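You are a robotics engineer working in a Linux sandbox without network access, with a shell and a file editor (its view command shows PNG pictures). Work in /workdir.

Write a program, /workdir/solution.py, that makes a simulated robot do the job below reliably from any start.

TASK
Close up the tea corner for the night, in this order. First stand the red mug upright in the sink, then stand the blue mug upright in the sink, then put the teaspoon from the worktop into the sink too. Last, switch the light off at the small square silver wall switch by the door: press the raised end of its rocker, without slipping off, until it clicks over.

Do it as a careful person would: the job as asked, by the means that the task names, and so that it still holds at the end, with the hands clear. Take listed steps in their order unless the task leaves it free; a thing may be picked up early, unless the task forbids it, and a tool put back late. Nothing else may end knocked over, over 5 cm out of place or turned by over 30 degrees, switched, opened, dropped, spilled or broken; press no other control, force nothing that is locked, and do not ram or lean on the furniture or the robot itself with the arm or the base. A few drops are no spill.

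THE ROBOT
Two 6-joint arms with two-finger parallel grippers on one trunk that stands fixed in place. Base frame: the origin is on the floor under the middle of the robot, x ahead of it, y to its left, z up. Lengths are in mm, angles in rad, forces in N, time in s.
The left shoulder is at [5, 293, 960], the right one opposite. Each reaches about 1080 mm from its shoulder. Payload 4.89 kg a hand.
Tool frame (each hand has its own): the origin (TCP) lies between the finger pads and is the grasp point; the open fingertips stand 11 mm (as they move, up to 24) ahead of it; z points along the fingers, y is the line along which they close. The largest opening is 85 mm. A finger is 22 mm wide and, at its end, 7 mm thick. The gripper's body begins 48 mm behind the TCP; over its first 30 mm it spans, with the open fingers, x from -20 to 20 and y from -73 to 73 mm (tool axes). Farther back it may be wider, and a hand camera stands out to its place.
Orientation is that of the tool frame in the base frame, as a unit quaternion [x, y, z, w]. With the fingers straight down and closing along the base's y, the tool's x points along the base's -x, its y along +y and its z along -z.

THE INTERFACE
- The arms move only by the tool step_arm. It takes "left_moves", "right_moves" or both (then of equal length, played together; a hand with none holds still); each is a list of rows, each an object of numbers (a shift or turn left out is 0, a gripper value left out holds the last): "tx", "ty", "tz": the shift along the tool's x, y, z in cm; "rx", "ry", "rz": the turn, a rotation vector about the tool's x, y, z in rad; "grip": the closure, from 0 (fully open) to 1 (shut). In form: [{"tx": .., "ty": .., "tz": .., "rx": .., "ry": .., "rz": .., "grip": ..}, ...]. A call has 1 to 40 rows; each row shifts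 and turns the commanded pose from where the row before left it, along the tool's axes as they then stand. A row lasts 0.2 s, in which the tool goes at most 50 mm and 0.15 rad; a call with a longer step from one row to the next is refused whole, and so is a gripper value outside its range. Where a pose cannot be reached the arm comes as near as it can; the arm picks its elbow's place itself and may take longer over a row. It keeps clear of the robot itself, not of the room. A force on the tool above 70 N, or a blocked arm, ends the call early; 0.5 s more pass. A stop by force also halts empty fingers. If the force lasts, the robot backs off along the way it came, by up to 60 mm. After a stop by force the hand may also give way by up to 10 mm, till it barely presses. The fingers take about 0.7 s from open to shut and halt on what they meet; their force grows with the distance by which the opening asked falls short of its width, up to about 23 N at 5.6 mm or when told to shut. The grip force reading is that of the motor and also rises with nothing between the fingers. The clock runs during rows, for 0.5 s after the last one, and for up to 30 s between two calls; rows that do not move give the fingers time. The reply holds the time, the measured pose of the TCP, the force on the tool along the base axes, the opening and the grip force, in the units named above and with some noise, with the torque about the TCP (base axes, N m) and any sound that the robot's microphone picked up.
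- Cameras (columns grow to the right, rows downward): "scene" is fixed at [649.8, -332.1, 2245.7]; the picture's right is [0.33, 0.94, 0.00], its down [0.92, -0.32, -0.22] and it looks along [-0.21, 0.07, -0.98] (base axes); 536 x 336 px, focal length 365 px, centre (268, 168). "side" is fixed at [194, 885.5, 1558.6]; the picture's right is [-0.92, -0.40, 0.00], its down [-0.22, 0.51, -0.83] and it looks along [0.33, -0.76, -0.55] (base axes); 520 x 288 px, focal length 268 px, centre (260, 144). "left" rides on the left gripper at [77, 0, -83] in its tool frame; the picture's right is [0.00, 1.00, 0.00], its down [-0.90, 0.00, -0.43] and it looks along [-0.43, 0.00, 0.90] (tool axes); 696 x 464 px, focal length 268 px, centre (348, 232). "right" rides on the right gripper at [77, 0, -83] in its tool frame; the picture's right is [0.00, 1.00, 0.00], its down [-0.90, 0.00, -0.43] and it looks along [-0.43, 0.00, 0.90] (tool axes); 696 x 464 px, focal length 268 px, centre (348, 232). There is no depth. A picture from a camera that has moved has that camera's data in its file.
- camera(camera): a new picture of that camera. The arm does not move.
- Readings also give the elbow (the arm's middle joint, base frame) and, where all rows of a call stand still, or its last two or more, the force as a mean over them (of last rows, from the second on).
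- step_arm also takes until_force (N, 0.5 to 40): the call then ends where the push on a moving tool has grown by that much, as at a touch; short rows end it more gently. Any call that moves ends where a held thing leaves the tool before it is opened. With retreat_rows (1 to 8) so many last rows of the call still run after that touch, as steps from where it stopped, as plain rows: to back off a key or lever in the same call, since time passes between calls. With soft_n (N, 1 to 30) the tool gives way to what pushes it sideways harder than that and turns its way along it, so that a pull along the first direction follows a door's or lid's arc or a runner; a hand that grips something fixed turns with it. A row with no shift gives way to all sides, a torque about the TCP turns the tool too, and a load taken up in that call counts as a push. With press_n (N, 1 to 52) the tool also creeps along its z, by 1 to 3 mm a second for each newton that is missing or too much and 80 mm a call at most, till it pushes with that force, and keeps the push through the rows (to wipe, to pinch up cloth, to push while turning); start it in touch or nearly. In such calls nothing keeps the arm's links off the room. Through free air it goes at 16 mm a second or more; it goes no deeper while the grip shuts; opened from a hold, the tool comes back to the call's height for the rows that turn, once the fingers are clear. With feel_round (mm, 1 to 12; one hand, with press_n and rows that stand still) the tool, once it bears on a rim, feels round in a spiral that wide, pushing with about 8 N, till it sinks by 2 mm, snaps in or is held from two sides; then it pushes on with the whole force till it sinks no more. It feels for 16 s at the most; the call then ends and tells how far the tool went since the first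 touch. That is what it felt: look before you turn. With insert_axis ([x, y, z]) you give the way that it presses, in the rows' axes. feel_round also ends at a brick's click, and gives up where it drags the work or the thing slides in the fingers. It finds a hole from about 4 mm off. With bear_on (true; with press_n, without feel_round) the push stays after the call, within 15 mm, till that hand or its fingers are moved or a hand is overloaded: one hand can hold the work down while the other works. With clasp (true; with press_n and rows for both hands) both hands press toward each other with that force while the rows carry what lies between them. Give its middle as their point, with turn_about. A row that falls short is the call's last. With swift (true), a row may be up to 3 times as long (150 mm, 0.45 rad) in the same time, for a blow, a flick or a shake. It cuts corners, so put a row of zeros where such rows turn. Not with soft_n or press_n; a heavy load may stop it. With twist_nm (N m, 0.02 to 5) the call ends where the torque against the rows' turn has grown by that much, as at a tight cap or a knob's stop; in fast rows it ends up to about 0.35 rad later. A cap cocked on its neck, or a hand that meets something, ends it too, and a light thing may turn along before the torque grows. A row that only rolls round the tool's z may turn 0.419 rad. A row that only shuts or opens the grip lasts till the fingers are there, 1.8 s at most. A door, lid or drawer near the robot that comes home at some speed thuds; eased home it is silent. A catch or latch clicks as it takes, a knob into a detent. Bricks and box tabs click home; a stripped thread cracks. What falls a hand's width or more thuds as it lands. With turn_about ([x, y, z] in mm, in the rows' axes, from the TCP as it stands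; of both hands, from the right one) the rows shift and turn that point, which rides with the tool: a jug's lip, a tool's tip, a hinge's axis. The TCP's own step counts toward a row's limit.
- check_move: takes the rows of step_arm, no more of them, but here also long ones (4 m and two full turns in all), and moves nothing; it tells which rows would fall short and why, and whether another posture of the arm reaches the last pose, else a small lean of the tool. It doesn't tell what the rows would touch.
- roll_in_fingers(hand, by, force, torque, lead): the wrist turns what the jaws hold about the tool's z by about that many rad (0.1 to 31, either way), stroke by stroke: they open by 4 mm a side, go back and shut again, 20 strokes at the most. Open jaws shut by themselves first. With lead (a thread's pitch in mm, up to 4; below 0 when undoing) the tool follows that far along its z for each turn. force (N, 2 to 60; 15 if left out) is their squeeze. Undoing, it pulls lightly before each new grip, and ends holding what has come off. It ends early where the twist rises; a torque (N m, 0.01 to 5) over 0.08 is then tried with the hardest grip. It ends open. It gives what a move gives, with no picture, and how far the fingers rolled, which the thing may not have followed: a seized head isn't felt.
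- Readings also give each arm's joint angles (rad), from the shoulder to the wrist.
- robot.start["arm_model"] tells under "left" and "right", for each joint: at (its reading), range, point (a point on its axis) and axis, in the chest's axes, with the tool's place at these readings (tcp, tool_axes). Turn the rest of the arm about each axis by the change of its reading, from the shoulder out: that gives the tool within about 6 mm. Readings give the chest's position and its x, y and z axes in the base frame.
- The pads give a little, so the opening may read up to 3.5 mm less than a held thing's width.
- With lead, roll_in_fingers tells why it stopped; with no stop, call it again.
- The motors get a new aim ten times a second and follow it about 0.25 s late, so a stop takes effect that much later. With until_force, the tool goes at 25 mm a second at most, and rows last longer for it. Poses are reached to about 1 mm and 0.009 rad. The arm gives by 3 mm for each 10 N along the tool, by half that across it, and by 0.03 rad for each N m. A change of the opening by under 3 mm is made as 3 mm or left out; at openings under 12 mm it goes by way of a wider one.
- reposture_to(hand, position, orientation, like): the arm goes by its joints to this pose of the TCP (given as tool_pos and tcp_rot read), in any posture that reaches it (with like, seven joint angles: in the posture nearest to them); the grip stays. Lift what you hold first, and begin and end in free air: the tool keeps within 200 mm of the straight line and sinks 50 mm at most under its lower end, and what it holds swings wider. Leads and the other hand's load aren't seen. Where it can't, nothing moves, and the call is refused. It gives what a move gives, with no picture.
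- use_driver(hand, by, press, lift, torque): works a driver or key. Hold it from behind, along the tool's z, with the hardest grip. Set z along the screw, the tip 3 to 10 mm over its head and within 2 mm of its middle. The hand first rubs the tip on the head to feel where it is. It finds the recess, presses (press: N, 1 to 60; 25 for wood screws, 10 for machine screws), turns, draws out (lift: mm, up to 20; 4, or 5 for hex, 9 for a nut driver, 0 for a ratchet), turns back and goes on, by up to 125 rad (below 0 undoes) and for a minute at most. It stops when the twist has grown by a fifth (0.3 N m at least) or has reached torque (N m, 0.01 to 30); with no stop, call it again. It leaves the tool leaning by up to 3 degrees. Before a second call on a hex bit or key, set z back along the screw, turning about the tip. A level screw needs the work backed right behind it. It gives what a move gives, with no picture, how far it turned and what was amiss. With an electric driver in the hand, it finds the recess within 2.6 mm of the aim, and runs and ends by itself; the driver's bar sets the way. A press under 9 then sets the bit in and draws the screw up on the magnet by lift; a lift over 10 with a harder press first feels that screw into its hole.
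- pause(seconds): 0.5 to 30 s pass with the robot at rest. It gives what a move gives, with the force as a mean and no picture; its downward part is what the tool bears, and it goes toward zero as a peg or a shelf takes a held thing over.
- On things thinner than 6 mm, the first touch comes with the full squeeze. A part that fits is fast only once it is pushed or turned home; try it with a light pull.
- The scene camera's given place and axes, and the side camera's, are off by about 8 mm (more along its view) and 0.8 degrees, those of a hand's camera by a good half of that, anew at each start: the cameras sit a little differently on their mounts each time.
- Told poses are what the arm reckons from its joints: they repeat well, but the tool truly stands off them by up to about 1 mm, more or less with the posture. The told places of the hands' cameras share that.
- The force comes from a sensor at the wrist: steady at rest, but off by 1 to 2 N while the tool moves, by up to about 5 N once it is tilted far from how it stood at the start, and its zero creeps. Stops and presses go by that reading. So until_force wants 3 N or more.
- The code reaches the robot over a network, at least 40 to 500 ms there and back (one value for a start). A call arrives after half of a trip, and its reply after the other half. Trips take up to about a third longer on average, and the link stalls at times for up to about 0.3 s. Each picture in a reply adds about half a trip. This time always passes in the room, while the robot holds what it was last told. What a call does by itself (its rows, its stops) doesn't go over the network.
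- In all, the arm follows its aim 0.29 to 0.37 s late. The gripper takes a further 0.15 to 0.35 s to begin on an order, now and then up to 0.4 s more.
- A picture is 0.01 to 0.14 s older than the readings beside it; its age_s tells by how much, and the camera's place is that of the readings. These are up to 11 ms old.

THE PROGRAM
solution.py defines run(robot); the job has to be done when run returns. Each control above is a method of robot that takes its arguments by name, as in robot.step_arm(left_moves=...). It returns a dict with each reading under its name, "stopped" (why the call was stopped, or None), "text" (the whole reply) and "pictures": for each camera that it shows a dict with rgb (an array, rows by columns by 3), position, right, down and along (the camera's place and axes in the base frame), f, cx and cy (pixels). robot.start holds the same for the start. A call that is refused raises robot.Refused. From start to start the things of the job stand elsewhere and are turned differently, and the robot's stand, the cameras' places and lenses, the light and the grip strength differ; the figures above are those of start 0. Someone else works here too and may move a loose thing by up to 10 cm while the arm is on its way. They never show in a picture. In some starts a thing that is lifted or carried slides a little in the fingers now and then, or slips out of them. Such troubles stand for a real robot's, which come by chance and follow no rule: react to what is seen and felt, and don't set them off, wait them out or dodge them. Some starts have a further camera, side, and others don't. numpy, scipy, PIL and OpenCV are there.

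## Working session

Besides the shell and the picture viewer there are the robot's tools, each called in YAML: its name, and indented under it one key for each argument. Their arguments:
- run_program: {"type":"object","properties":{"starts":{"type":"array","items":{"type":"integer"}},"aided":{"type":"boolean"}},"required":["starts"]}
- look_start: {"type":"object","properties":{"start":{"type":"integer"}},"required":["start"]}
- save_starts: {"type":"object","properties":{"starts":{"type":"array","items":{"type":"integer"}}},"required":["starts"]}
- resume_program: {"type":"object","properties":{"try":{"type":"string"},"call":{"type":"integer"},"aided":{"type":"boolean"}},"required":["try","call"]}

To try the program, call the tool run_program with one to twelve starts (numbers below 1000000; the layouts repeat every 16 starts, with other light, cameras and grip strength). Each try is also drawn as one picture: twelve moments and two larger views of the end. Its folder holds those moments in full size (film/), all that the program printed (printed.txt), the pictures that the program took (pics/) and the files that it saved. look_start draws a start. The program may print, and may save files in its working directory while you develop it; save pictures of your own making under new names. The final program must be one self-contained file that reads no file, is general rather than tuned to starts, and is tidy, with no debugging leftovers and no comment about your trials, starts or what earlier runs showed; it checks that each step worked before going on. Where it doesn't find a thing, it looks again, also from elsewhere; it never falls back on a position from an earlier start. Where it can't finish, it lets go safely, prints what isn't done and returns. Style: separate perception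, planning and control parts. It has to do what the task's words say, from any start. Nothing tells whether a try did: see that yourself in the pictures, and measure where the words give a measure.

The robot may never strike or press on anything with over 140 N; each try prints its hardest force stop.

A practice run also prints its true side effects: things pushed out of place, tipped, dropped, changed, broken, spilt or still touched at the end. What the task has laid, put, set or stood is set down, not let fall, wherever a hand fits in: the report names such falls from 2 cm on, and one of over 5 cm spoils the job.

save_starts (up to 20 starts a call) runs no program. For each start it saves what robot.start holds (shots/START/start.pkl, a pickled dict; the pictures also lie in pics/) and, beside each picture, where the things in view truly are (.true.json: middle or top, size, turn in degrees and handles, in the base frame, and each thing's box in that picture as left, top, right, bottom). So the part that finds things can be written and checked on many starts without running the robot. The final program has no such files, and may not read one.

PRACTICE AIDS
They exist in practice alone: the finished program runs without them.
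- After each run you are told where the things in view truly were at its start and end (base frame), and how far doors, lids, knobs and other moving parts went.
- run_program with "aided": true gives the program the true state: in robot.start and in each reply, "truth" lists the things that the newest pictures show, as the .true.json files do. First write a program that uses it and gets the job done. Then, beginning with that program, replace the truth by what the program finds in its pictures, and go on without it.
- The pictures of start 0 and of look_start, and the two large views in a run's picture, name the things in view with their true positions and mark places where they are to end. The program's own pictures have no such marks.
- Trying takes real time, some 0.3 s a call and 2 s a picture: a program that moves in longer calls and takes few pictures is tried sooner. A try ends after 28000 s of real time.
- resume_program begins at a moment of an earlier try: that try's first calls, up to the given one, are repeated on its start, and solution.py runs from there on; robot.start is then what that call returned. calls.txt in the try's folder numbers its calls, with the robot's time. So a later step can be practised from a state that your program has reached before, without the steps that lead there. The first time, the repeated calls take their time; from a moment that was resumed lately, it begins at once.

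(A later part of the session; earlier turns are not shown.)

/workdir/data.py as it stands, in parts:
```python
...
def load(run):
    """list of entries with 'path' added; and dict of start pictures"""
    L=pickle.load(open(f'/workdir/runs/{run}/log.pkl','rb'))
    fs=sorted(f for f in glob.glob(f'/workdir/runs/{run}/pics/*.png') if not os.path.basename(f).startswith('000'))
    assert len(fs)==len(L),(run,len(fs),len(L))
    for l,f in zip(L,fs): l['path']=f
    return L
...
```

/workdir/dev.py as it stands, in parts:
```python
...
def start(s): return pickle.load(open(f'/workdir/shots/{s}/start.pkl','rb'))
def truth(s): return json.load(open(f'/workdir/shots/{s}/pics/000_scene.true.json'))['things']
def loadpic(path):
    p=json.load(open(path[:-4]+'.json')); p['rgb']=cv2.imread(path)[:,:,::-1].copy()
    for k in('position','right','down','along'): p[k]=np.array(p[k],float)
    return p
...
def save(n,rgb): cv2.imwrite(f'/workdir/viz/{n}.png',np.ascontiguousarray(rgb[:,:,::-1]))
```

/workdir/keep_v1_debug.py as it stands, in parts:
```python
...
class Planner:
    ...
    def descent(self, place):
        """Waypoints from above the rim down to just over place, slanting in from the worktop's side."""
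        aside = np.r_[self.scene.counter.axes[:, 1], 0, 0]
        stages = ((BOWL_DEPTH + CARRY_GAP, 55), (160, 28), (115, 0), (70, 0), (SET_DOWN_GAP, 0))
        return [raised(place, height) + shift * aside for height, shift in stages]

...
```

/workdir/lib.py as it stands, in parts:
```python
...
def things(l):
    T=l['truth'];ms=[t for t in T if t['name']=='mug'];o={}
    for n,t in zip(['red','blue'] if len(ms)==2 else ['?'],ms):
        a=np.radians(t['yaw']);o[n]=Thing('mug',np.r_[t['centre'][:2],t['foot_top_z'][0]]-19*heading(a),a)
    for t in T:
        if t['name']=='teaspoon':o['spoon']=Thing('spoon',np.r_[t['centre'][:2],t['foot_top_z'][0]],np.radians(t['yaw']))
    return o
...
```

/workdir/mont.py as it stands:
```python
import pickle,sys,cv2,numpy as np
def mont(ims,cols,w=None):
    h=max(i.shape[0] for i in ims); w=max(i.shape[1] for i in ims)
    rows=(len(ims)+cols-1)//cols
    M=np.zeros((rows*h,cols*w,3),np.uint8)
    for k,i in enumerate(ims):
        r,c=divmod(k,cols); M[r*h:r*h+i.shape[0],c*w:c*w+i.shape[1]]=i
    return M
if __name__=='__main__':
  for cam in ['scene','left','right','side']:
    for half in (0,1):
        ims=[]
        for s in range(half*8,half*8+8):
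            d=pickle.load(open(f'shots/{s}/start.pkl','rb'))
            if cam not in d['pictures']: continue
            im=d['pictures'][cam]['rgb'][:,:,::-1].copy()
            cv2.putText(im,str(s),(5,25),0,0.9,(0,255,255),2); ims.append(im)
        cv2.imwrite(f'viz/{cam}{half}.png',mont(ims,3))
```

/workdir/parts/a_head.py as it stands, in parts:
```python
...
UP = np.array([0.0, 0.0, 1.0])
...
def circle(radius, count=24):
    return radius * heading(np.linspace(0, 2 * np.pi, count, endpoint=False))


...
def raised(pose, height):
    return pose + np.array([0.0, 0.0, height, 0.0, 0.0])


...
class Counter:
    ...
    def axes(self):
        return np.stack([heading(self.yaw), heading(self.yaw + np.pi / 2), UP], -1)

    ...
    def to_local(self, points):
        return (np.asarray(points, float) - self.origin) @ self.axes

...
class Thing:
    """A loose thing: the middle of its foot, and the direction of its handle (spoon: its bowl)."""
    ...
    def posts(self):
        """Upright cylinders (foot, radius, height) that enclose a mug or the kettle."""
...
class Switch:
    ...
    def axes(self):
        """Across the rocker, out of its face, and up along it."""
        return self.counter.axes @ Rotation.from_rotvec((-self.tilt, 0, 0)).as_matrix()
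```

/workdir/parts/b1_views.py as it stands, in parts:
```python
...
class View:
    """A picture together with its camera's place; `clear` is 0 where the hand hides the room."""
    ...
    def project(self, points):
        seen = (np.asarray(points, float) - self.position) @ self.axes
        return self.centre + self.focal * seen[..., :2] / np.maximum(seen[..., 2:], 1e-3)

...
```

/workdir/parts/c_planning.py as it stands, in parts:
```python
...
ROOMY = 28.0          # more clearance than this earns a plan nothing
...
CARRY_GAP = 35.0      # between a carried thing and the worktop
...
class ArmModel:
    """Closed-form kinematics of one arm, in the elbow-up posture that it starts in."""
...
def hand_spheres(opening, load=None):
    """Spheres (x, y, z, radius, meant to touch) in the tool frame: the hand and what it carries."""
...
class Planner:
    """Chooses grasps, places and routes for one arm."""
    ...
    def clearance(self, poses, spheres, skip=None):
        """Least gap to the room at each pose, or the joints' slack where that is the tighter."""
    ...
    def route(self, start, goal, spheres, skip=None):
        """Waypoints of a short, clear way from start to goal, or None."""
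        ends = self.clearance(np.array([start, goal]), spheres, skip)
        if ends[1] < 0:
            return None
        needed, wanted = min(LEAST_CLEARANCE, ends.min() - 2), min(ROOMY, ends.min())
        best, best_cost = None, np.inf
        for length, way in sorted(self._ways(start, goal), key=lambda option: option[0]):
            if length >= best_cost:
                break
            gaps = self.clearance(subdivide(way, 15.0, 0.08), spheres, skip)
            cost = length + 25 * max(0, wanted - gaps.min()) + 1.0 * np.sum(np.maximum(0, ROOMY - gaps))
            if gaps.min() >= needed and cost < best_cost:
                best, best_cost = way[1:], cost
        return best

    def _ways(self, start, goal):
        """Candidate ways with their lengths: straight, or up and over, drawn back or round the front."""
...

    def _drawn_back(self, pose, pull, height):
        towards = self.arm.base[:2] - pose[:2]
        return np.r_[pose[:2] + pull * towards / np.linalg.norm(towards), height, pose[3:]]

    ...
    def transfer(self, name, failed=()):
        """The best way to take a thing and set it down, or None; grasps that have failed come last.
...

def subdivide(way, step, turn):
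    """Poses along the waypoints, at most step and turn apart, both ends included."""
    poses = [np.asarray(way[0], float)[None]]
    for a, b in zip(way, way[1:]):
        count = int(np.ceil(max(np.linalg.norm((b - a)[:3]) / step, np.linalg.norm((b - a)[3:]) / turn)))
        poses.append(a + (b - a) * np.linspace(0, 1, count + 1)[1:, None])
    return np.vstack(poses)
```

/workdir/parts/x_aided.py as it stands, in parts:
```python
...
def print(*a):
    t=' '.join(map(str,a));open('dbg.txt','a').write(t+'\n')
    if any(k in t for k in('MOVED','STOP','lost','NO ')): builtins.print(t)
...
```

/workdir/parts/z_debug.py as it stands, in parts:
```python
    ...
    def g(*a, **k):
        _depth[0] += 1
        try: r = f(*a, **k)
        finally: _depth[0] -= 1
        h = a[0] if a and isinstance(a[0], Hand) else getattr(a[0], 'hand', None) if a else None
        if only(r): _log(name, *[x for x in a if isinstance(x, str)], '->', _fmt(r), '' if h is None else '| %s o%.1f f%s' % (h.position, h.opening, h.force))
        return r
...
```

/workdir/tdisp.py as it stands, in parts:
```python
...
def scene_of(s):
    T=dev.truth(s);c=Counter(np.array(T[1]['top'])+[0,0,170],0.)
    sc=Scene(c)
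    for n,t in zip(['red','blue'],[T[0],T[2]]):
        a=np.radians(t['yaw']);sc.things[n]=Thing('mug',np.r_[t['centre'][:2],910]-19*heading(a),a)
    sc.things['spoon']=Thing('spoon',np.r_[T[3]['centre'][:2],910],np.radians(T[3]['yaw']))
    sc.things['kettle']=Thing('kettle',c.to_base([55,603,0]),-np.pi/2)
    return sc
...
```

```bash
cd /workdir && cat parts/b3_room.py; cat tdisp.py tfail.py parts/z_debug.py parts/z_sim.py cases.py
```

```text
# ======================================================================================
# Perception: the counter and the things on it
# ======================================================================================

def log_colour(view, sigma=0.8):
    return np.log(blur(view.rgb, sigma) + 6)


def warmth(view):
    """High on wood, lower on steel and white, lowest on blue; shading does not change it."""
    logs = log_colour(view)
    return logs[..., 0] - logs[..., 2]


def whiteness(view):
    return log_colour(view, 0.6).min(2)


def level_map(view, image, counter, height, xs, ys):
    """Image values on a level grid in the counter's frame, and which of them are in sight."""
    return view.look_up(image, counter.to_base(grid(xs, ys, [height]).reshape(len(xs), len(ys), 3)))


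def correlate(image, kernel):
    return cv2.filter2D(image.astype(np.float32), -1, kernel.astype(np.float32), borderType=cv2.BORDER_CONSTANT)


def guess_counter(views):
    """Rough place of the sink: a steel rectangle with wood to its left, its right and in front."""
    cell = 6.0
    xs, ys, span = np.arange(100, 1350, cell), np.arange(-850, 851, cell), np.arange(-70, 71) * cell
    images = [np.clip(warmth(view), 0.35, 0.85) for view in views]
    best, best_score = None, -np.inf
    for height in np.arange(850, 971, 30):
        maps = [level_map(view, image, Counter(np.zeros(3), 0.0), height, xs, ys) for view, image in zip(views, images)]
        seen = sum(in_sight for _, in_sight in maps)
        wood = sum((values - 0.6) * in_sight for values, in_sight in maps) / np.maximum(seen, 1)
        for yaw in np.arange(-0.24, 0.25, 0.06):
            x, y, _ = Counter(np.zeros(3), yaw).to_local(grid(span, span, [0])).T.reshape(3, len(span), -1)
            off = np.max([FLANGE[0] - x, x - FLANGE[1], FLANGE[2] - y, y - FLANGE[3]], 0)
            kernel = np.where(x < FLANGE[1], np.sign(off) * (np.abs(off) < 45), 0)
            scores = correlate(wood, kernel)
            i, j = np.unravel_index(np.argmax(scores), scores.shape)
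            if scores[i, j] > best_score:
                best, best_score = Counter(np.array([xs[i], ys[j], height]), yaw), scores[i, j]
    return best


def fit_counter(views, guess):
    """The counter's frame from the outline of the sink's flange, or None if that isn't seen."""
    front, back, right, left = FLANGE
    outline = np.vstack([segment((front, right + 30, 2), (front, left - 30, 2), (-1, 0, 0), 40),
                         segment((front + 30, right, 2), (back - 30, right, 2), (0, -1, 0), 40),
                         segment((front + 30, left, 2), (back - 30, left, 2), (0, 1, 0), 40)])

    def model(place):
        return placed(outline, Counter(place[:3], place[3]).axes, place[:3])

    channels = [(view, blur(warmth(view), 1.0), model, 0.04) for view in views]
    place, agreement = fit_edges(channels, np.r_[guess.origin, guess.yaw], (30, 30, 30, 0.1), (14, 8, 4, 3))
    return Counter(place[:3], place[3]) if agreement > 0.5 else None


def support_grid(counter, in_sink, cell):
    """Height and grid lines (counter frame) of the sink's floor or of the worktop."""
    if in_sink:
        x, y = BOWL_FLOOR
        return -BOWL_DEPTH, np.arange(-x, x, cell), np.arange(-y, y, cell)
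    return 0.0, np.arange(*WORKTOP[:2], cell), np.arange(*WORKTOP[2:], cell)


def mug_paints(view):
    """How surely each pixel shows red glaze and blue glaze, from 0 to 1."""
    red, green, blue = np.moveaxis(log_colour(view), -1, 0)
    return {"red": np.clip((red - green - 0.45) / 0.2, 0, 1) * (blue < green + 0.05),
            "blue": np.clip((blue - red + 0.05) / 0.2, 0, 1)}


def rim_candidates(view, white, counter, in_sink):
    """Feet of the likeliest upright mugs: centres of white rings at the height of a mug's rim."""
    cell, margin = 2.0, 24
    level, xs, ys = support_grid(counter, in_sink, cell)
    wide = [np.arange(-margin, len(line) + margin) * cell + line[0] for line in (xs, ys)]
    values, in_sight = level_map(view, white, counter, level + MUG_HEIGHT, *wide)
    total, count = np.zeros((2, len(xs), len(ys)))
    for way in heading(np.linspace(0, 2 * np.pi, 48, endpoint=False)):
        on, off = (np.s_[i:i + len(xs), j:j + len(ys)]
                   for i, j, _ in np.round(np.outer((MUG_RADIUS - 3, MUG_RADIUS + 3), way) / cell).astype(int) + margin)
        both = in_sight[on] & in_sight[off]
        total += both * np.clip(values[on] - values[off], -0.1, 0.3)
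        count += both
    scores = (total / np.maximum(count, 36)).astype(np.float32)
    if not in_sink:
        scores[np.ix_(np.abs(xs) < BOWL_MOUTH[0], np.abs(ys) < BOWL_MOUTH[1])] = 0
    peaks = np.argwhere((scores == cv2.dilate(scores, np.ones((25, 25)))) & (scores > 0.08))
    return [counter.to_base((xs[i], ys[j], level)) for i, j in sorted(peaks, key=lambda peak: -scores[tuple(peak)])[:5]]


def fit_rim(view, white, rough):
    """The foot of the mug whose rim fits near the rough foot, or None."""
    out = circle(1.0, 60)
    rim = np.stack([MUG_RADIUS * out + MUG_HEIGHT * UP, np.cross(UP, out), -out], 1)
    pixels_per_mm = view.focal / np.linalg.norm(rough + MUG_HEIGHT * UP - view.position)
    foot, agreement = fit_edges([(view, white, lambda place: placed(rim, np.eye(3), place), 0.05)],
                                rough, (5, 5, 1), np.array([5, 3, 2]) * max(1.0, 0.7 * pixels_per_mm))
    sight = view.position - foot - MUG_HEIGHT * UP
    well_seen = view.look_up(white, foot + rim[:, 0])[1].mean() > 0.55 and sight[2] > 0.42 * np.linalg.norm(sight)
    return np.r_[foot[:2], rough[2]] if well_seen and agreement > 0.7 and abs(foot[2] - rough[2]) < 8 else None


def glaze_evidence(view, paint, foot, cover):
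    """How strongly the mug at foot shows a paint on its wall and handle, and where the handle points."""
    if view.look_up(paint, foot + np.vstack([circle(28), circle(16)]) + MUG_HEIGHT * UP)[0].mean() > 0.2:
        return 0.0, None
    offset = (view.position - foot)[:2]
    spread = 0.8 * np.arccos(min(1.0, MUG_RADIUS / np.linalg.norm(offset)))
    around, height = grid(np.arctan2(offset[1], offset[0]) + np.linspace(-spread, spread, 9), np.linspace(55, 88, 5)).T
    wall = view.look_up(paint, foot + MUG_RADIUS * heading(around) + height[:, None] * UP)[0].mean()

    ways = np.radians(np.arange(0, 360, 4))
    loops = foot + MUG_HANDLE[:, :1] * heading(ways)[:, None] + MUG_HANDLE[:, 1:] * UP
    values, in_sight = view.look_up(paint, loops)
    votes = np.mean((in_sight & (view.look_up(cover, loops)[0] == 0)) * (values - 0.3), 1)
    votes = (np.roll(votes, 1) + 2 * votes + np.roll(votes, -1)) / 4
    best = np.argmax(votes)
    return 2 * wall + max(votes[best], 0.0), ways[best] if votes[best] > 0.04 else None


def find_mugs(view, counter, in_sink):
    """The upright mugs in view on the worktop or in the sink, by colour; yaw is None if not seen."""
    white, paints = whiteness(view), mug_paints(view)
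    feet = [fit_rim(view, white, rough) for rough in rim_candidates(view, white, counter, in_sink)]
    feet = [foot for foot in feet if foot is not None]
    cover = view.cover([(foot, MUG_RADIUS, MUG_HEIGHT) for foot in feet])
    found, strengths = {}, {}
    for foot in feet:
        evidence = {name: glaze_evidence(view, paint, foot, cover) for name, paint in paints.items()}
        name = max(evidence, key=lambda name: evidence[name][0])
        strength, yaw = evidence[name]
        if strength > strengths.get(name, 0.1):
            found[name], strengths[name] = Thing("mug", foot, yaw), strength
    return found


def mug_stands_at(view, name, foot):
    """Whether a close view shows that mug where it should be: its wall from beside, its rim from above."""
    offset = (view.position - foot)[:2]
    if np.linalg.norm(offset) < 1.6 * MUG_RADIUS:
        return fit_rim(view, whiteness(view), foot) is not None
    paint = mug_paints(view)[name]
    facing, limb = np.arctan2(offset[1], offset[0]), np.arccos(MUG_RADIUS / np.linalg.norm(offset))
    shares = []
    for side in (-1, 1):
        around, height = grid(facing + side * limb * np.linspace(0.2, 0.7, 4), np.linspace(40, 86, 6)).T
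        values, in_sight = view.look_up(paint, foot + MUG_RADIUS * heading(around) + height[:, None] * UP)
        shares.append(values[in_sight].mean() if in_sight.any() else 1.0)
    return min(shares) > 0.08


def find_kettle(views, counter):
    """The kettle, known by its dark round base under a light body, or None."""
    _, xs, ys = support_grid(counter, False, 4.0)
    feet = counter.to_base(grid(xs, ys, [0.0]))
    darks = [np.clip((60 - blur(view.rgb.max(2), 1.0)) / 20, 0, 1) for view in views]
    parts = [(grid(np.linspace(-1.2, 1.2, 9), [KETTLE_RADIUS - 4], [2, 20]), 1),
             (grid(np.linspace(-1.2, 1.2, 9), [KETTLE_RADIUS + 5], [0]), 0),
             (grid(np.linspace(-0.7, 0.7, 5), [72], [60, 110, 160]), 0)]
    scores = np.ones(len(feet))
    for points, dark_there in parts:
        hits, count = np.zeros((2, len(feet)))
        for view, dark in zip(views, darks):
            facing = np.arctan2(*(view.position - feet).T[1::-1])[:, None]
            values, in_sight = view.look_up(dark, feet[:, None] + points[:, 1:2] * heading(facing + points[:, 0])
                                            + points[:, 2:] * UP)
            hits += np.sum(in_sight * (1 - np.abs(values - dark_there)), 1)
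            count += in_sight.sum(1)
        scores *= hits / np.maximum(count, len(points))
    if scores.max() < 0.5:
        return None
    foot = feet[np.argmax(scores)]
    foot = feet[(scores > 0.9 * scores.max()) & (np.linalg.norm(feet - foot, axis=1) < 20)].mean(0)
    ways, votes = np.radians(np.arange(0, 360, 5)), 0
    bars = foot + (KETTLE_HANDLE_REACH - 12) * heading(ways)[:, None] + np.linspace(75, 175, 6)[:, None] * UP
    for view, dark in zip(views, darks):
        values, in_sight = view.look_up(dark, bars)
        in_sight &= view.look_up(view.cover([(foot, KETTLE_RADIUS, 25), (foot, 72, KETTLE_HEIGHT)]), bars)[0] == 0
        beyond = counter.to_local(view.on_plane(view.project(bars), UP, counter.top))[..., 1] > WORKTOP[3]
        votes = votes + np.sum((in_sight & ~beyond) * (values - 0.3), 1)
    return Thing("kettle", foot, np.angle(np.exp(1j * ways[votes >= votes.max() - 0.5]).sum()))


class SpoonSearch:
    """Looks for a spoon's shape where a view differs from the bare worktop or the sink's bare floor.

    With `before`, an earlier view from the same place, only what has changed since then counts;
    that lets the search take in the flange, the drain and the floor's edges too.
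    """

    CELL, LYING_HEIGHT = 1.5, 8.0

    def __init__(self, view, counter, in_sink, others, before=None):
        self.counter = counter
        self.level, self.xs, self.ys = support_grid(counter, in_sink, self.CELL)
        points = grid(self.xs, self.ys, [self.level + self.LYING_HEIGHT]).reshape(len(self.xs), len(self.ys), 3)
        x, y, points = points[..., 0], points[..., 1], counter.to_base(points)
        logs, usable = view.look_up(log_colour(view, 0.5), points)
        usable &= view.look_up(view.cover([post for thing in others for post in thing.posts()]), points)[0] == 0
        if in_sink:
            over = counter.to_local(view.on_plane(view.project(points), UP, counter.top))
            usable &= (np.abs(over[..., :2]) < np.array(BOWL_MOUTH) - 4).all(-1)
            steel = np.ones_like(usable)
            plain = ((np.hypot(x - DRAIN[0], y - DRAIN[1]) > DRAIN[2])
                     & (np.abs(x) < BOWL_FLOOR[0] - 25) & (np.abs(y) < BOWL_FLOOR[1] - 25))
        else:
            usable &= (np.abs(x) > BOWL_MOUTH[0] - 25) | (np.abs(y) > BOWL_MOUTH[1] - 25)
            steel = (x > FLANGE[0] - 8) & (y > FLANGE[2] - 8) & (y < FLANGE[3] + 8)
            plain = ~steel & (x > WORKTOP[0] + 6) & (x < WORKTOP[1] - 25) & (y > WORKTOP[2] + 8) & (y < WORKTOP[3] - 8)
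        if before is None:
            usable &= plain
        odd = self._oddness(logs, usable, steel)
        if before is not None:
            earlier = self._oddness(before.look_up(log_colour(before, 0.5), points)[0], usable, steel)
            odd = odd - cv2.dilate(np.maximum(earlier, 0), np.ones((3, 3)))
        self.usable = usable.astype(np.float32)
        self.odd = blur(np.clip(odd, 0, 1).astype(np.float32) * self.usable, 0.7)

    @staticmethod
    def _oddness(logs, usable, steel):
        """About 1 on chrome, which is greyer, darker or lighter than wood and busier than matt steel."""
        def off_median(values):
            coded = np.clip(128 + 100 * usable * (values - np.median(values[usable])), 0, 255).astype(np.uint8)
            return (coded.astype(np.float32) - cv2.medianBlur(coded, 37)) / 100

        if not usable.any():
            return np.zeros(usable.shape, np.float32)
        light = logs.mean(-1)
        busy = blur(np.abs(light - blur(light, 1.6)), 1.0)
        on_steel = (busy - 1.5 * np.median(busy[usable])) / 0.035
        on_wood = np.maximum(-off_median(logs[..., 0] - logs[..., 2]) / 0.2, (np.abs(off_median(light)) - 0.2) / 0.3)
        return np.where(steel, on_steel, on_wood).astype(np.float32)

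    def _match(self, places):
        """For places (x and y of the bowl, yaw): how well both bowl and handle stand out."""
        cos, sin = np.cos(places[:, 2:]), np.sin(places[:, 2:])

        def means(points):
            x = places[:, :1] + cos * points[:, 0] - sin * points[:, 1]
            y = places[:, 1:2] + sin * points[:, 0] + cos * points[:, 1]
            cells = np.stack([y - self.ys[0], x - self.xs[0]], -1) / self.CELL
            return sample(self.odd, cells).mean(1), sample(self.usable, cells).mean(1)

        def on(points):
            odd, usable = means(points)
            return odd / np.maximum(usable, 0.75)

        def off(points):
            odd, usable = means(points)
            return (odd + 0.04) / (usable + 0.08)

        arc, stem = heading(np.linspace(0.35, np.pi - 0.35, 9))[:, :2], np.linspace(-114, -28, 22)
        halves = [on(arc * (19, 11 * side)) - off(arc * (29, 21 * side)) for side in (-1, 1)]
        flanks = [off(np.vstack([grid(stem, [10 * side]), grid([-127, -133], [0])])) for side in (-1, 1)]
        bowl = (np.minimum(*halves) + sum(halves)) / 3
        handle = on(grid(stem, [-2, 0, 2])) - (np.maximum(*flanks) + sum(flanks)) / 3
        return np.sqrt(np.maximum(bowl, 0) * np.maximum(handle, 0))

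    def confirms(self, spoon):
        """Whether the spoon still lies there, though the fingers may hide part of it."""
        bowl = self.counter.to_local(spoon.foot + SPOON_BOWL_AT * heading(spoon.yaw))
        nearby = grid(np.arange(-8, 9, 2), np.arange(-8, 9, 2), np.arange(-0.09, 0.1, 0.03))
        return self._match(np.r_[bowl[:2], spoon.yaw - self.counter.yaw] + nearby).max() > 0.3

    def best(self):
        """The spoon, or None."""
        blobs = blur(self.odd, 9 / self.CELL) - blur(self.odd, 22 / self.CELL)
        peaks = np.argwhere((blobs == cv2.dilate(blobs, np.ones((15, 15)))) & (blobs > 0.04))
        matches = []
        for i, j in sorted(peaks, key=lambda peak: -blobs[tuple(peak)])[:12]:
            place = np.array([self.xs[i], self.ys[j], 0.0])
            for shifts, turns in ((np.arange(-9, 10, 3), np.arange(-np.pi, np.pi, 0.06)),
                                  (np.arange(-3, 3.1, 0.75), np.arange(-0.06, 0.061, 0.01))):
                places = place + grid(shifts, shifts, turns)
                scores = self._match(places)
                place = places[np.argmax(scores)]
            matches.append((scores.max(), *place))
        score, x, y, yaw = max(matches, default=(0, 0, 0, 0))
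        if score < 0.42:
            return None
        foot = self.counter.to_base(np.array([x, y, self.level]) - SPOON_BOWL_AT * heading(yaw))
        return Thing("spoon", foot, self.counter.yaw + yaw)
"""Offline: can every displaced thing be planned for?  usage: tdisp.py layouts names ndir"""
import time,sys,copy,pickle
exec(open('parts/a_head.py').read()+open('parts/c_planning.py').read())
import dev
np.set_printoptions(precision=2,suppress=True,linewidth=150)
def scene_of(s):
    T=dev.truth(s);c=Counter(np.array(T[1]['top'])+[0,0,170],0.)
    sc=Scene(c)
    for n,t in zip(['red','blue'],[T[0],T[2]]):
        a=np.radians(t['yaw']);sc.things[n]=Thing('mug',np.r_[t['centre'][:2],910]-19*heading(a),a)
    sc.things['spoon']=Thing('spoon',np.r_[T[3]['centre'][:2],910],np.radians(T[3]['yaw']))
    sc.things['kettle']=Thing('kettle',c.to_base([55,603,0]),-np.pi/2)
    return sc
def valid(sc,n):
    th=sc.things[n];o=th.outline();l=sc.counter.to_local(o)
    if l[:,0].min()<-320 or l[:,0].max()>300 or l[:,1].min()<255: return False
    o=o.copy();o[:,2]=np.maximum(o[:,2],925);others=[t for k,t in sc.things.items() if k!=n]
    for t in others:
        for f,r,h in t.posts():
            if (np.linalg.norm((o-f)[:,:2],axis=1)-r).min()<3: return False
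        if t.kind=='spoon' and np.linalg.norm((t.outline()-th.foot)[:,:2],axis=1).min()<45: return False
    return True
def apply(sc,n,T):
    th=sc.things[n];sc.things[n]=Thing(th.kind,T.foot_at(T.place),th.yaw+T.place[3]-T.grasp[3])
RELAYS=[]
def check(P,n,depth=0):
    sc=P.scene;T=P.transfer(n)
    if T is None: return None,'NONE'
    if P.route(raised(T.grasp,CARRY_GAP),T.descent[0],hand_spheres(7,T.load),n) is None: return T,'NOROUTE'
    vp=P.viewpoint(sc.things[n].foot+40*UP,190,T.grasp[3],.1)
    if vp is None: return T,'NOVIEW'
    if P.route(P.viewpoint(sc.counter.to_base((-60,20,-170)),400,0,0),vp,hand_spheres(85)) is None: return T,'NOVIEWROUTE'
    if P.route(vp,hover(T.grasp),hand_spheres(40)) is None: return T,'NOAPPROACH'
    if T.place[2]>880:
        keep=sc.things[n];apply(sc,n,T);T2,why=check(P,n) if depth==0 and 0 else (P.transfer(n),None);sc.things[n]=keep
        if T2 is None or T2.place[2]>880: return T,'RELAY-STUCK'
        RELAYS.append(1)
    return T,None
if __name__=='__main__':
  cases=[];names=sys.argv[2].split(',');nd=int(sys.argv[3])
  for s in eval(sys.argv[1]):
    sc=scene_of(s);P=Planner(ArmModel(dev.start(s),'left'),sc);tot=0;t0=time.time()
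    for n in('red','blue','spoon'):
        th=sc.things[n]
        for k in range(nd if n in names else 0):
            sc.things[n]=Thing(th.kind,th.foot+(100,70)[k%2]*heading(2*np.pi*k/nd),th.yaw+(.25,-.25,0)[k%3])
            if not valid(sc,n): continue
            tot+=1;T,why=check(P,n)
            if why: print(s,n,why,'dir',round(360*k/nd),sc.counter.to_local(sc.things[n].foot)[:2].round(),'base',sc.things[n].foot[:2].round(),'yaw',round(57.3*sc.things[n].yaw),flush=True);cases.append((s,n,why,copy.deepcopy(sc)))
        sc.things[n]=th;apply(sc,n,P.transfer(n))
    print('layout',s,tot,'cases %.0f s'%(time.time()-t0),len(RELAYS),flush=True)
  pickle.dump([(s,n,w,{k:(t.kind,t.foot,t.yaw) for k,t in c.things.items()}) for s,n,w,c in cases],open('cache/fail_%d.pkl'%eval(sys.argv[1])[0],'wb'))
import sys;sys.argv=sys.argv[:1]
exec(open('tdisp.py').read().split("if __name__")[0])
import glob
for f in sorted(glob.glob('cache/fail_*.pkl')):
  for s,n,w,th in pickle.load(open(f,'rb')):
    sc=scene_of(s);sc.things={k:Thing(*v) for k,v in th.items()};P=Planner(ArmModel(dev.start(s),'left'),sc);t=sc.things[n]
    g,c,fam=zip(*(mug_grasps if t.kind=='mug' else spoon_grasps)(t));g=P.arm.unwind(g)
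    sp=hand_spheres(OPENINGS[t.kind]);gap=np.min([P.clearance(g,sp[sp[:,4]==0],n),P.clearance(raised(g,30),sp,n),P.clearance(hover(g),sp,n)],0)
    i=np.argmax(gap);q=g[i:i+1];links,lr,sl=P.arm.solve(q);hand=q[:,None,:3]+np.einsum('nij,kj->nki',tool_axes(q),sp[:,:3])
    d=sc.distance(np.concatenate([hand,links],1),n)[0]-np.r_[sp[:,3],lr];d[:len(sp)][sp[:,4]==1]=999;j=np.argmin(d)
    print(s,n,w,sc.counter.to_local(t.foot)[:2].round(),'ok grasps',(gap>6).sum(),sorted(set(g[gap>6,4].tolist())),'best %.0f'%gap[i],g[i,3:],'slack %.0f'%sl[0],'tight',sp[j,:4] if j<len(sp) else 'link%d'%(j-len(sp)),'%.0f'%d[j])


# ---- development logging (not part of the final program) ----
import time as _time
np.set_printoptions(precision=1, suppress=True, linewidth=170)
_depth = [0]
def _log(*a): open('dbg.txt', 'a').write(' ' * _depth[0] + ' '.join(map(str, a)) + '\n')
def _fmt(x):
    if isinstance(x, Thing): return '%s@%s/%s' % (x.kind, x.foot, None if x.yaw is None else round(57.3 * x.yaw))
    if isinstance(x, Transfer): return 'T(%s lean %.2f -> %s)' % (x.grasp[:4], x.grasp[4], x.place[:4])
    if isinstance(x, Counter): return 'C(%s %.3f)' % (x.origin, x.yaw)
    if isinstance(x, Switch): return 'S(%s %.1f)' % (x.middle, 57.3 * x.tilt)
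    if isinstance(x, tuple) and x and isinstance(x[0], Switch): return _fmt(x[0])
    if isinstance(x, (str, bool, np.bool_, type(None), float, int)): return str(x)[:200]
    return '.'
def _wrap(owner, name, only=lambda r: True):
    f = owner[name] if isinstance(owner, dict) else getattr(owner, name)
    def g(*a, **k):
        _depth[0] += 1
        try: r = f(*a, **k)
        finally: _depth[0] -= 1
        h = a[0] if a and isinstance(a[0], Hand) else getattr(a[0], 'hand', None) if a else None
        if only(r): _log(name, *[x for x in a if isinstance(x, str)], '->', _fmt(r), '' if h is None else '| %s o%.1f f%s' % (h.position, h.opening, h.force))
        return r
    owner.__setitem__(name, g) if isinstance(owner, dict) else setattr(owner, name, g)
for _n in ('_search', '_inspect', '_reach', '_take', '_feel_down_to', '_carry', '_set_down'): _wrap(Clearing, _n)
_wrap(Arm, 'is_holding', bool); _wrap(Clearing, '_observe', lambda r: r is not None); _wrap(Planner, 'transfer'); _wrap(Hand, 'move', bool); _wrap(Planner, 'route', lambda r: r is None); _wrap(Planner, 'viewpoint', lambda r: r is None)
_wrap(Hand, 'follow', lambda r: r and 'as much as was asked' not in r); _wrap(SpoonSearch, 'confirms', lambda r: not r)
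for _n in ('_find', '_press'): _wrap(Switching, _n)
for _n in ('fit_counter', 'find_kettle', 'fit_switch', 'brightness'): _wrap(globals(), _n)
_wrap(globals(), 'mug_stands_at', lambda r: not r)
_read0 = Hand._read
def _read1(self, reply):
    _read0(self, reply)
    if reply.get('heard'): _log('HEARD', reply['heard'], reply.get('time_s'))
Hand._read = _read1
_looks = []
_look0 = Arm.look
def _look1(self):
    import pickle
    v = _look0(self); _looks.append(dict(side=self.hand.side, opening=self.hand.opening, position=v.position, axes=v.axes, pose=self.hand.pose, error=self.camera.error)); pickle.dump(_looks, open('looks.pkl', 'wb')); return v
Arm.look = _look1
# ---- development only: lets a carried thing go on the way, to practise the recovery ----
import json as _json, os as _os, fcntl as _fcntl
_sim = dict(case=None, name=None, call=0, on=False, got=False)
_carry0 = Clearing._carry
def _carry1(self, name, *a):
    _sim.update(on=bool(_sim['case']) and _sim['case'][0] == name, call=0)
    return _carry0(self, name, *a)
Clearing._carry = _carry1
_send0 = Hand._send
def _send1(self, rows, **o):
    if _sim['on']:
        _sim['call'] += 1
        if _sim['call'] == _sim['case'][1]:
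            k = min(len(rows) - 1, int(len(rows) * _sim['case'][2])); _log('SIM drop', _sim['case'], k, len(rows))
            _sim.update(on=False, case=None)
            rows = [dict(r) for r in rows[:k + 1]]; rows[k]['grip'] = 1 - 14 / 85
            _send0(self, rows); _send0(self, [{'grip': 1.0}]); _log('SIM at', self.position, self.opening)
            return 'the held thing left the tool'
    return _send0(self, rows, **o)
Hand._send = _send1

_put0 = Clearing.put_in_sink
def _put1(self, name):
    if not _sim['got']:
        key = '%d' % round(_sim['truth'][0]['centre'][0])
        _sim.update(case=_json.load(open('/workdir/cache/cases.json')).get(key), got=True)
    case = _sim['case']
    if case and case[0] == 'put' and case[1] == name:
        _sim['case'] = None
        spots0, place0 = Planner._spots, Planner._placement
        Planner._spots = lambda s, n, in_sink: (np.array([[case[2], case[3], 0.0]]), np.zeros(1))
        Planner._placement = lambda s, n, g, in_sink: place0(s, n, g, False) if len(case) < 5 or abs(g[4] - case[4]) < .01 else (None, np.inf)
        for _ in range(3):
            self._inspect(name) or self._search(name)
            t = self.planner.transfer(name)
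            ok = t and self._reach(name, t, False) and self._take(name, t, False) and self._carry(name, t)
            _log('SIM put', case, ok)
            if ok: break
        Planner._spots, Planner._placement = spots0, place0
        self._search(name)
    return _put0(self, name)
Clearing.put_in_sink = _put1
_run0 = run
def run(robot):
    t = robot.start['truth']; _sim['truth'] = t['things'] if isinstance(t, dict) else t
    _run0(robot)
import sys,json,dev
C=eval(sys.argv[1]);json.dump({'%d'%round(dev.truth(s%16)[0]['centre'][0]):c for s,c in C.items()},open('/workdir/cache/cases.json','w'))
```

```bash
cd /workdir && cat > troute.py <<'E'
import sys;sys.argv=sys.argv[:1]
exec(open('tdisp.py').read().split("if __name__")[0])
import glob
for f in sorted(glob.glob('cache/fail_*.pkl')):
  for s,n,w,th in pickle.load(open(f,'rb')):
    if w!='NOROUTE': continue
    sc=scene_of(s);sc.things={k:Thing(*v) for k,v in th.items()};P=Planner(ArmModel(dev.start(s),'left'),sc);t=sc.things[n]
    T=P.transfer(n);sp=hand_spheres(7,T.load);a=raised(T.grasp,CARRY_GAP);b=T.descent[0]
    print(s,n,sc.counter.to_local(t.foot).round(),'grasp',T.grasp,'->',b,'ends',P.clearance(np.array([T.grasp,a,b]),sp,n))
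    ws=P._ways(a,b);g=[P.clearance(subdivide(w,15,.08),sp,n) for _,w in ws];i=np.argmax([x.min() for x in g]);print(' best',g[i].min(),ws[i][1],g[i].round())
    print(' route',P.route(a,b,sp,n))
E
python troute.py
```

```text
4 blue [172. 396.   0.] grasp [898.42 186.43 994.    -1.41   0.2 ] -> [ 712.79 -132.6  1029.      0.7     0.2 ] ends [-3.   14.01 34.39]
 best -0.9611761031703168 [[ 898.42  186.43 1029.     -1.41    0.2 ]
 [ 850.25  199.84 1129.     -1.41    0.2 ]
 [ 712.79 -132.6  1029.      0.7     0.2 ]] [14.  8.  2. -1.  2.  7. 16. 16.  9.  3.  6. 17. 32. 42. 54. 69. 86. 99. 95. 91. 88. 84. 80. 76. 73. 69. 65. 62. 58. 55. 54. 57. 51. 45. 41. 34.]
 route None
11 blue [ 77. 406.   0.] grasp [818.77 220.64 994.    -0.56   0.  ] -> [ 694.04 -102.46 1029.      0.7     0.  ] ends [-3.   15.51 42.23]
 best 5.661127733565195 [[ 818.77  220.64 1029.     -0.56    0.  ]
 [ 694.04 -102.46 1029.      0.7     0.  ]] [16.  8.  6. 12. 24. 32. 32. 32. 32. 32. 32. 32. 32. 32. 32. 32. 32. 33. 38. 47. 55. 49. 45. 43. 42.]
 route None
15 blue [152. 408.   0.] grasp [894.61 284.24 994.     0.53   0.  ] -> [ 694.04  -67.54 1029.     -0.7     0.  ] ends [-3.   10.08 60.74]
 best 5.27577775469053 [[ 894.61  284.24 1029.      0.53    0.  ]
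 [ 694.04  -67.54 1029.     -0.7     0.  ]] [10.  6.  5.  8. 14. 22. 32. 32. 32. 32. 32. 32. 32. 32. 32. 32. 32. 32. 37. 44. 53. 63. 74. 85. 84. 76. 68. 61.]
 route None
```

```bash
cd /workdir && python - <<'E'
p='parts/c_planning.py';s=open(p).read()
old=s[s.index("        best, best_cost = None, np.inf\n        for length, way in sorted(self._ways"):s.index("    def _drawn_back")]
new='''        ways = self._ways(start, goal)
        if ends.min() < ROOMY:
            roomier = (self._sidestep(pose, spheres, skip) for pose in (start, goal))
            ways += [[start, *way, goal] for way in self._ways(*roomier)]
        best, best_cost = None, np.inf
        for way in sorted(ways, key=way_length):
            if way_length(way) >= best_cost:
                break
            gaps = self.clearance(subdivide(way, 15.0, 0.08), spheres, skip)
            cost = way_length(way) + 25 * max(0, wanted - gaps.min()) + np.sum(np.maximum(0, ROOMY - gaps))
            if gaps.min() >= needed and cost < best_cost:
                best, best_cost = way[1:], cost
        return best

    def _ways(self, start, goal):
        """Candidate ways: straight, or up and over, drawn back or round the front."""
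        front = np.r_[-self.scene.counter.axes[:, 0], 0, 0]
        ways = [[start, goal]]
        for rise in (0, 45, 100, 170, 260):
            for pull in (0, 50, 130):
                a, b = (self._drawn_back(pose, pull, max(start[2], goal[2]) + rise) for pose in (start, goal))
                ways += [[start, a, goal], [start, b, goal], [start, a, b, goal]]
                for detour in (90, 200):
                    for turn in (a, (a + b) / 2, b):
                        ways.append([start, a, np.r_[(a[:3] + b[:3]) / 2, turn[3:]] + detour * front, b, goal])
        return ways

    def _sidestep(self, pose, spheres, skip):
        """The pose itself if it has room, else the one a short level step away that has the most."""
        steps = np.c_[np.vstack([np.zeros(3), circle(45, 12)]), np.zeros((13, 2))]
        room = sum(np.minimum(ROOMY, self.clearance(pose + part * steps, spheres, skip)) for part in (0.3, 0.65, 1))
        return pose + steps[np.argmax(room)]

'''
s=s.replace(old,new)
s=s.replace('''def subdivide(way, step, turn):''','''def way_length(way):
    """Length of a way, with a little added for each waypoint."""
    return np.linalg.norm(np.diff(way, axis=0)[:, :3], axis=1).sum() + len(way)


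def subdivide(way, step, turn):''')
open(p,'w').write(s)
E
sed -i 's/ws=P._ways(a,b);.*$//' troute.py; time python troute.py
```

```text
4 blue [172. 396.   0.] grasp [898.42 186.43 994.    -1.41   0.2 ] -> [ 712.79 -132.6  1029.      0.7     0.2 ] ends [-3.   14.01 34.39]
 route None
11 blue [ 77. 406.   0.] grasp [818.77 220.64 994.    -0.56   0.  ] -> [ 694.04 -102.46 1029.      0.7     0.  ] ends [-3.   15.51 42.23]
 route [array([ 857.74,  198.14, 1029.  ,   -0.56,    0.  ]), array([ 694.04, -102.46, 1029.  ,    0.7 ,    0.  ]), array([ 694.04, -102.46, 1029.  ,    0.7 ,    0.  ])]
15 blue [152. 408.   0.] grasp [894.61 284.24 994.     0.53   0.  ] -> [ 694.04  -67.54 1029.     -0.7     0.  ] ends [-3.   10.08 60.74]
 route [array([ 894.61,  239.24, 1029.  ,    0.53,    0.  ]), array([ 694.04,  -67.54, 1029.  ,   -0.7 ,    0.  ]), array([ 694.04,  -67.54, 1029.  ,   -0.7 ,    0.  ])]
real	0m2.735s
user	0m2.737s
sys	0m0.140s
```

```bash
cd /workdir && ls runs/017_start7* && cat runs/017_start7*/dbg.txt | cut -c1-200 | sed -n 1,200p | grep -n -A40 "SIM put" | head -70; python -c "
import json,dev
for t in dev.truth(7): print(t)"
```

```text
calls.txt
dbg.txt
film
film.png
looks.pkl
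pics
printed.txt
solution.py
52:SIM put ['put', 'spoon', -75, 590] True
53- _observe spoon -> spoon@[736.8 489.3 909.7]/-119 | [ 634.8  275.6 1234.1] o85.2 f[ 1.1 -0.2 -1. ]
54-_search spoon -> None | [ 634.8  275.6 1234.1] o85.2 f[ 1.1 -0.2 -1. ]
55- transfer spoon -> T([730.1 477.1 936.9   1.1] lean 0.20 -> [784.4 -26.6 766.9  -1.7]) 
56- _observe spoon -> spoon@[735.7 486.8 909.7]/-119 | [ 723.9  476.5 1138.9] o28.1 f[ 1.   0.6 -0.3]
57-_inspect spoon -> True | [ 723.9  476.5 1138.9] o28.1 f[ 1.   0.6 -0.3]
58-transfer spoon -> T([728.9 474.7 936.9   1.1] lean 0.20 -> [784.4 -26.6 766.9  -1.7]) 
59- _observe spoon -> spoon@[735.  484.9 909.7]/-120 | [728.4 474.7 996.9] o28.1 f[ 0.5  0.2 -0.1]
60-_reach spoon -> True | [727.4 473.3 996.6] o28.1 f[0.8 0.2 0.1]
61- _feel_down_to -> True | [727.6 472.3 937.7] o28.1 f[ 1.3  0.2 -0.6]
62- is_holding -> True | [727.6 472.3 937.8] o6.4 f[ 1.4  0.2 -0.7]
63-_take spoon -> True | [727.6 472.3 937.8] o6.4 f[ 1.4  0.2 -0.7]
64-  is_holding -> True | [784.  -26.9 797.1] o6.4 f[ 0.9  0.4 -0.6]
65-  is_holding -> True | [784.5 -26.7 767.7] o6.4 f[1.1 0.  0. ]
66- _set_down spoon -> True | [784.5 -26.6 767.7] o20.0 f[ 1.1  0.  -0.4]
67-_carry spoon -> True | [785.3  27.9 972.2] o20.0 f[ 0.6  0.5 -1.1]
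68- _observe spoon -> spoon@[782.  -40.8 739.7]/78 | [ 714.2  -75.4 1137.9] o85.2 f[ 1.5  0.1 -1.3]
69-_search spoon -> None | [ 714.2  -75.4 1137.9] o85.2 f[ 1.5  0.1 -1.3]
70- _observe red -> mug@[ 743.5 -201.   739.7]/236 | [ 714.3  -75.3 1138. ] o85.2 f[ 1.7  0.5 -1.5]
71-_search red -> None | [ 714.3  -75.3 1138. ] o85.2 f[ 1.7  0.5 -1.5]
72- _observe blue -> mug@[721.5 -79.  739.7]/236 | [ 714.3  -75.3 1137.9] o85.2 f[ 1.4  0.3 -1.4]
73-_search blue -> None | [ 714.3  -75.3 1137.9] o85.2 f[ 1.4  0.3 -1.4]
74- fit_switch -> S([ 610.4 -833.7 1244.2] 5.7) 
75- fit_switch -> S([ 610.8 -835.2 1243.5] 6.1) 
76-_find -> S([ 610.8 -835.2 1243.5] 6.1) | [ 561.7 -709.2 1264.4] o85.2 f[ 0.5 -2.   2.7]
77-  HEARD click 189.4
78-_press -> None | [ 561.7 -710.1 1265.2] o85.2 f[ 0.8 -2.1  3.2]
79-brightness -> 73.33333587646484 
80-brightness -> 123.0 
{'name': 'mug', 'centre': [627.0, 266.0, 957.0], 'size': [116.0, 78.0, 95.0], 'yaw': -128.0, 'tilt': 0, 'foot_top_z': [910.0, 1005.0], 'handles': [[594.0, 224.0, 965.0]], 'box': [385, 109, 419, 135]}
{'name': 'sink bowl inside', 'top': [811.0, -105.0, 740.0], 'size': [436.0, 346.0], 'yaw': -90.0}
{'name': 'mug', 'centre': [811.0, 242.0, 957.0], 'size': [116.0, 78.0, 95.0], 'yaw': -7.0, 'tilt': 0, 'foot_top_z': [910.0, 1005.0], 'handles': [[864.0, 236.0, 965.0]], 'box': [405, 148, 436, 178]}
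{'name': 'teaspoon', 'centre': [698.0, 420.0, 917.0], 'size': [140.0, 29.0, 14.0], 'yaw': -100.0, 'tilt': 0, 'foot_top_z': [910.0, 924.0], 'handles': [[701.0, 439.0, 917.0]], 'box': [421, 113, 451, 128]}
{'name': 'door light switch rocker', 'centre': [610.0, -836.0, 1243.0], 'handles': [[610.0, -836.0, 1223.0]], 'moves': 'turns', 'axis': [-1.0, 0.0, 0.0], 'pivot': [610.0, -837.0, 1243.0], 'now': 7.0, 'shut_open': [-7.0, 7.0], 'box': [107, 280, 123, 297]}
```

```bash
cd /workdir && ls runs/017_start7/pics | head -60; cat dev.py | head -60; cat runs/017_start7/printed.txt | tail
```

```text
000_left.json
000_left.png
000_right.json
000_right.png
000_scene.json
000_scene.png
000_side.json
000_side.png
005_left.json
005_left.png
007_left.json
007_left.png
010_left.json
010_left.png
012_left.json
012_left.png
015_left.json
015_left.png
017_left.json
017_left.png
020_left.json
020_left.png
023_left.json
023_left.png
039_left.json
039_left.png
042_left.json
042_left.png
044_left.json
044_left.png
048_left.json
048_left.png
064_left.json
064_left.png
067_left.json
067_left.png
069_left.json
069_left.png
075_left.json
075_left.png
090_left.json
090_left.png
092_left.json
092_left.png
094_left.json
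094_left.png
100_left.json
100_left.png
116_left.json
116_left.png
118_left.json
118_left.png
120_left.json
120_left.png
125_right.json
125_right.png
127_right.json
127_right.png
129_right.json
129_right.png
import pickle,json,glob,os,numpy as np,cv2
from mont import mont
def start(s): return pickle.load(open(f'/workdir/shots/{s}/start.pkl','rb'))
def truth(s): return json.load(open(f'/workdir/shots/{s}/pics/000_scene.true.json'))['things']
def loadpic(path):
    p=json.load(open(path[:-4]+'.json')); p['rgb']=cv2.imread(path)[:,:,::-1].copy()
    for k in('position','right','down','along'): p[k]=np.array(p[k],float)
    return p
def Rc(p): return np.stack([p['right'],p['down'],p['along']],1)
def proj(p,X):
    c=(np.asarray(X,float)-p['position'])@Rc(p)
    return np.stack([p['cx']+p['f']*c[...,0]/c[...,2],p['cy']+p['f']*c[...,1]/c[...,2]],-1)
def ray(p,u,v):
    d=Rc(p)@np.array([(u-p['cx'])/p['f'],(v-p['cy'])/p['f'],1]); return d/np.linalg.norm(d)
def onz(p,u,v,z):
    d=ray(p,u,v); return p['position']+d*(z-p['position'][2])/d[2]
def tri(obs):
    A=np.zeros((3,3));b=np.zeros(3)
    for o,d in obs:
        M=np.eye(3)-np.outer(d,d);A+=M;b+=M@o
    X=np.linalg.solve(A,b)
    return X,[round(float(np.linalg.norm(np.cross(X-o,d))),1) for o,d in obs]
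def ortho(p,z,x0,x1,y0,y1,res=1.0):
    xs=np.arange(x0,x1,res);ys=np.arange(y0,y1,res)
    X,Y=np.meshgrid(xs,ys,indexing='ij')
    uv=proj(p,np.stack([X,Y,np.full_like(X,z)],-1)).astype(np.float32)-0.5
    return cv2.remap(p['rgb'],uv[...,0],uv[...,1],cv2.INTER_CUBIC)
def save(n,rgb): cv2.imwrite(f'/workdir/viz/{n}.png',np.ascontiguousarray(rgb[:,:,::-1]))
Both mugs stand in the sink, the teaspoon lies in it, and the light is off.
```

```bash
cd /workdir && cat > vk.py <<'E'
import dev,cv2,numpy as np,pickle,glob
exec(open('parts/a_head.py').read()+open('parts/b1_views.py').read())
d='runs/017_start7';L=pickle.load(open(d+'/looks.pkl','rb'));fs=sorted(f for f in glob.glob(d+'/pics/*.png') if '000_' not in f)
k=Thing('kettle',np.array([866.,498,910]),-np.pi/2);out=[]
for f,l in zip(fs,L):
    if f[-12:-9] not in('007','090','092','094'): continue
    v=View(dev.loadpic(f));v.position,v.axes=l['position'],l['axes'];im=cv2.resize(v.rgb.astype(np.uint8),None,fx=2,fy=2,interpolation=cv2.INTER_CUBIC)
    foot,r,h=k.posts()[-1]
    for z in(0,h): cv2.polylines(im,[np.round(2*v.project(foot+circle(r)+z*UP)+.5).astype(np.int32)],True,(0,255,0),1)
    c=np.clip((2*v.project(foot)).astype(int),(330,250),(1392-330,928-250));out.append(im[c[1]-250:c[1]+250,c[0]-330:c[0]+330])
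dev.save('ksw',np.vstack([np.hstack(out[:2]),np.hstack(out[2:])]))
E
python vk.py
```

```text
(no output)
```

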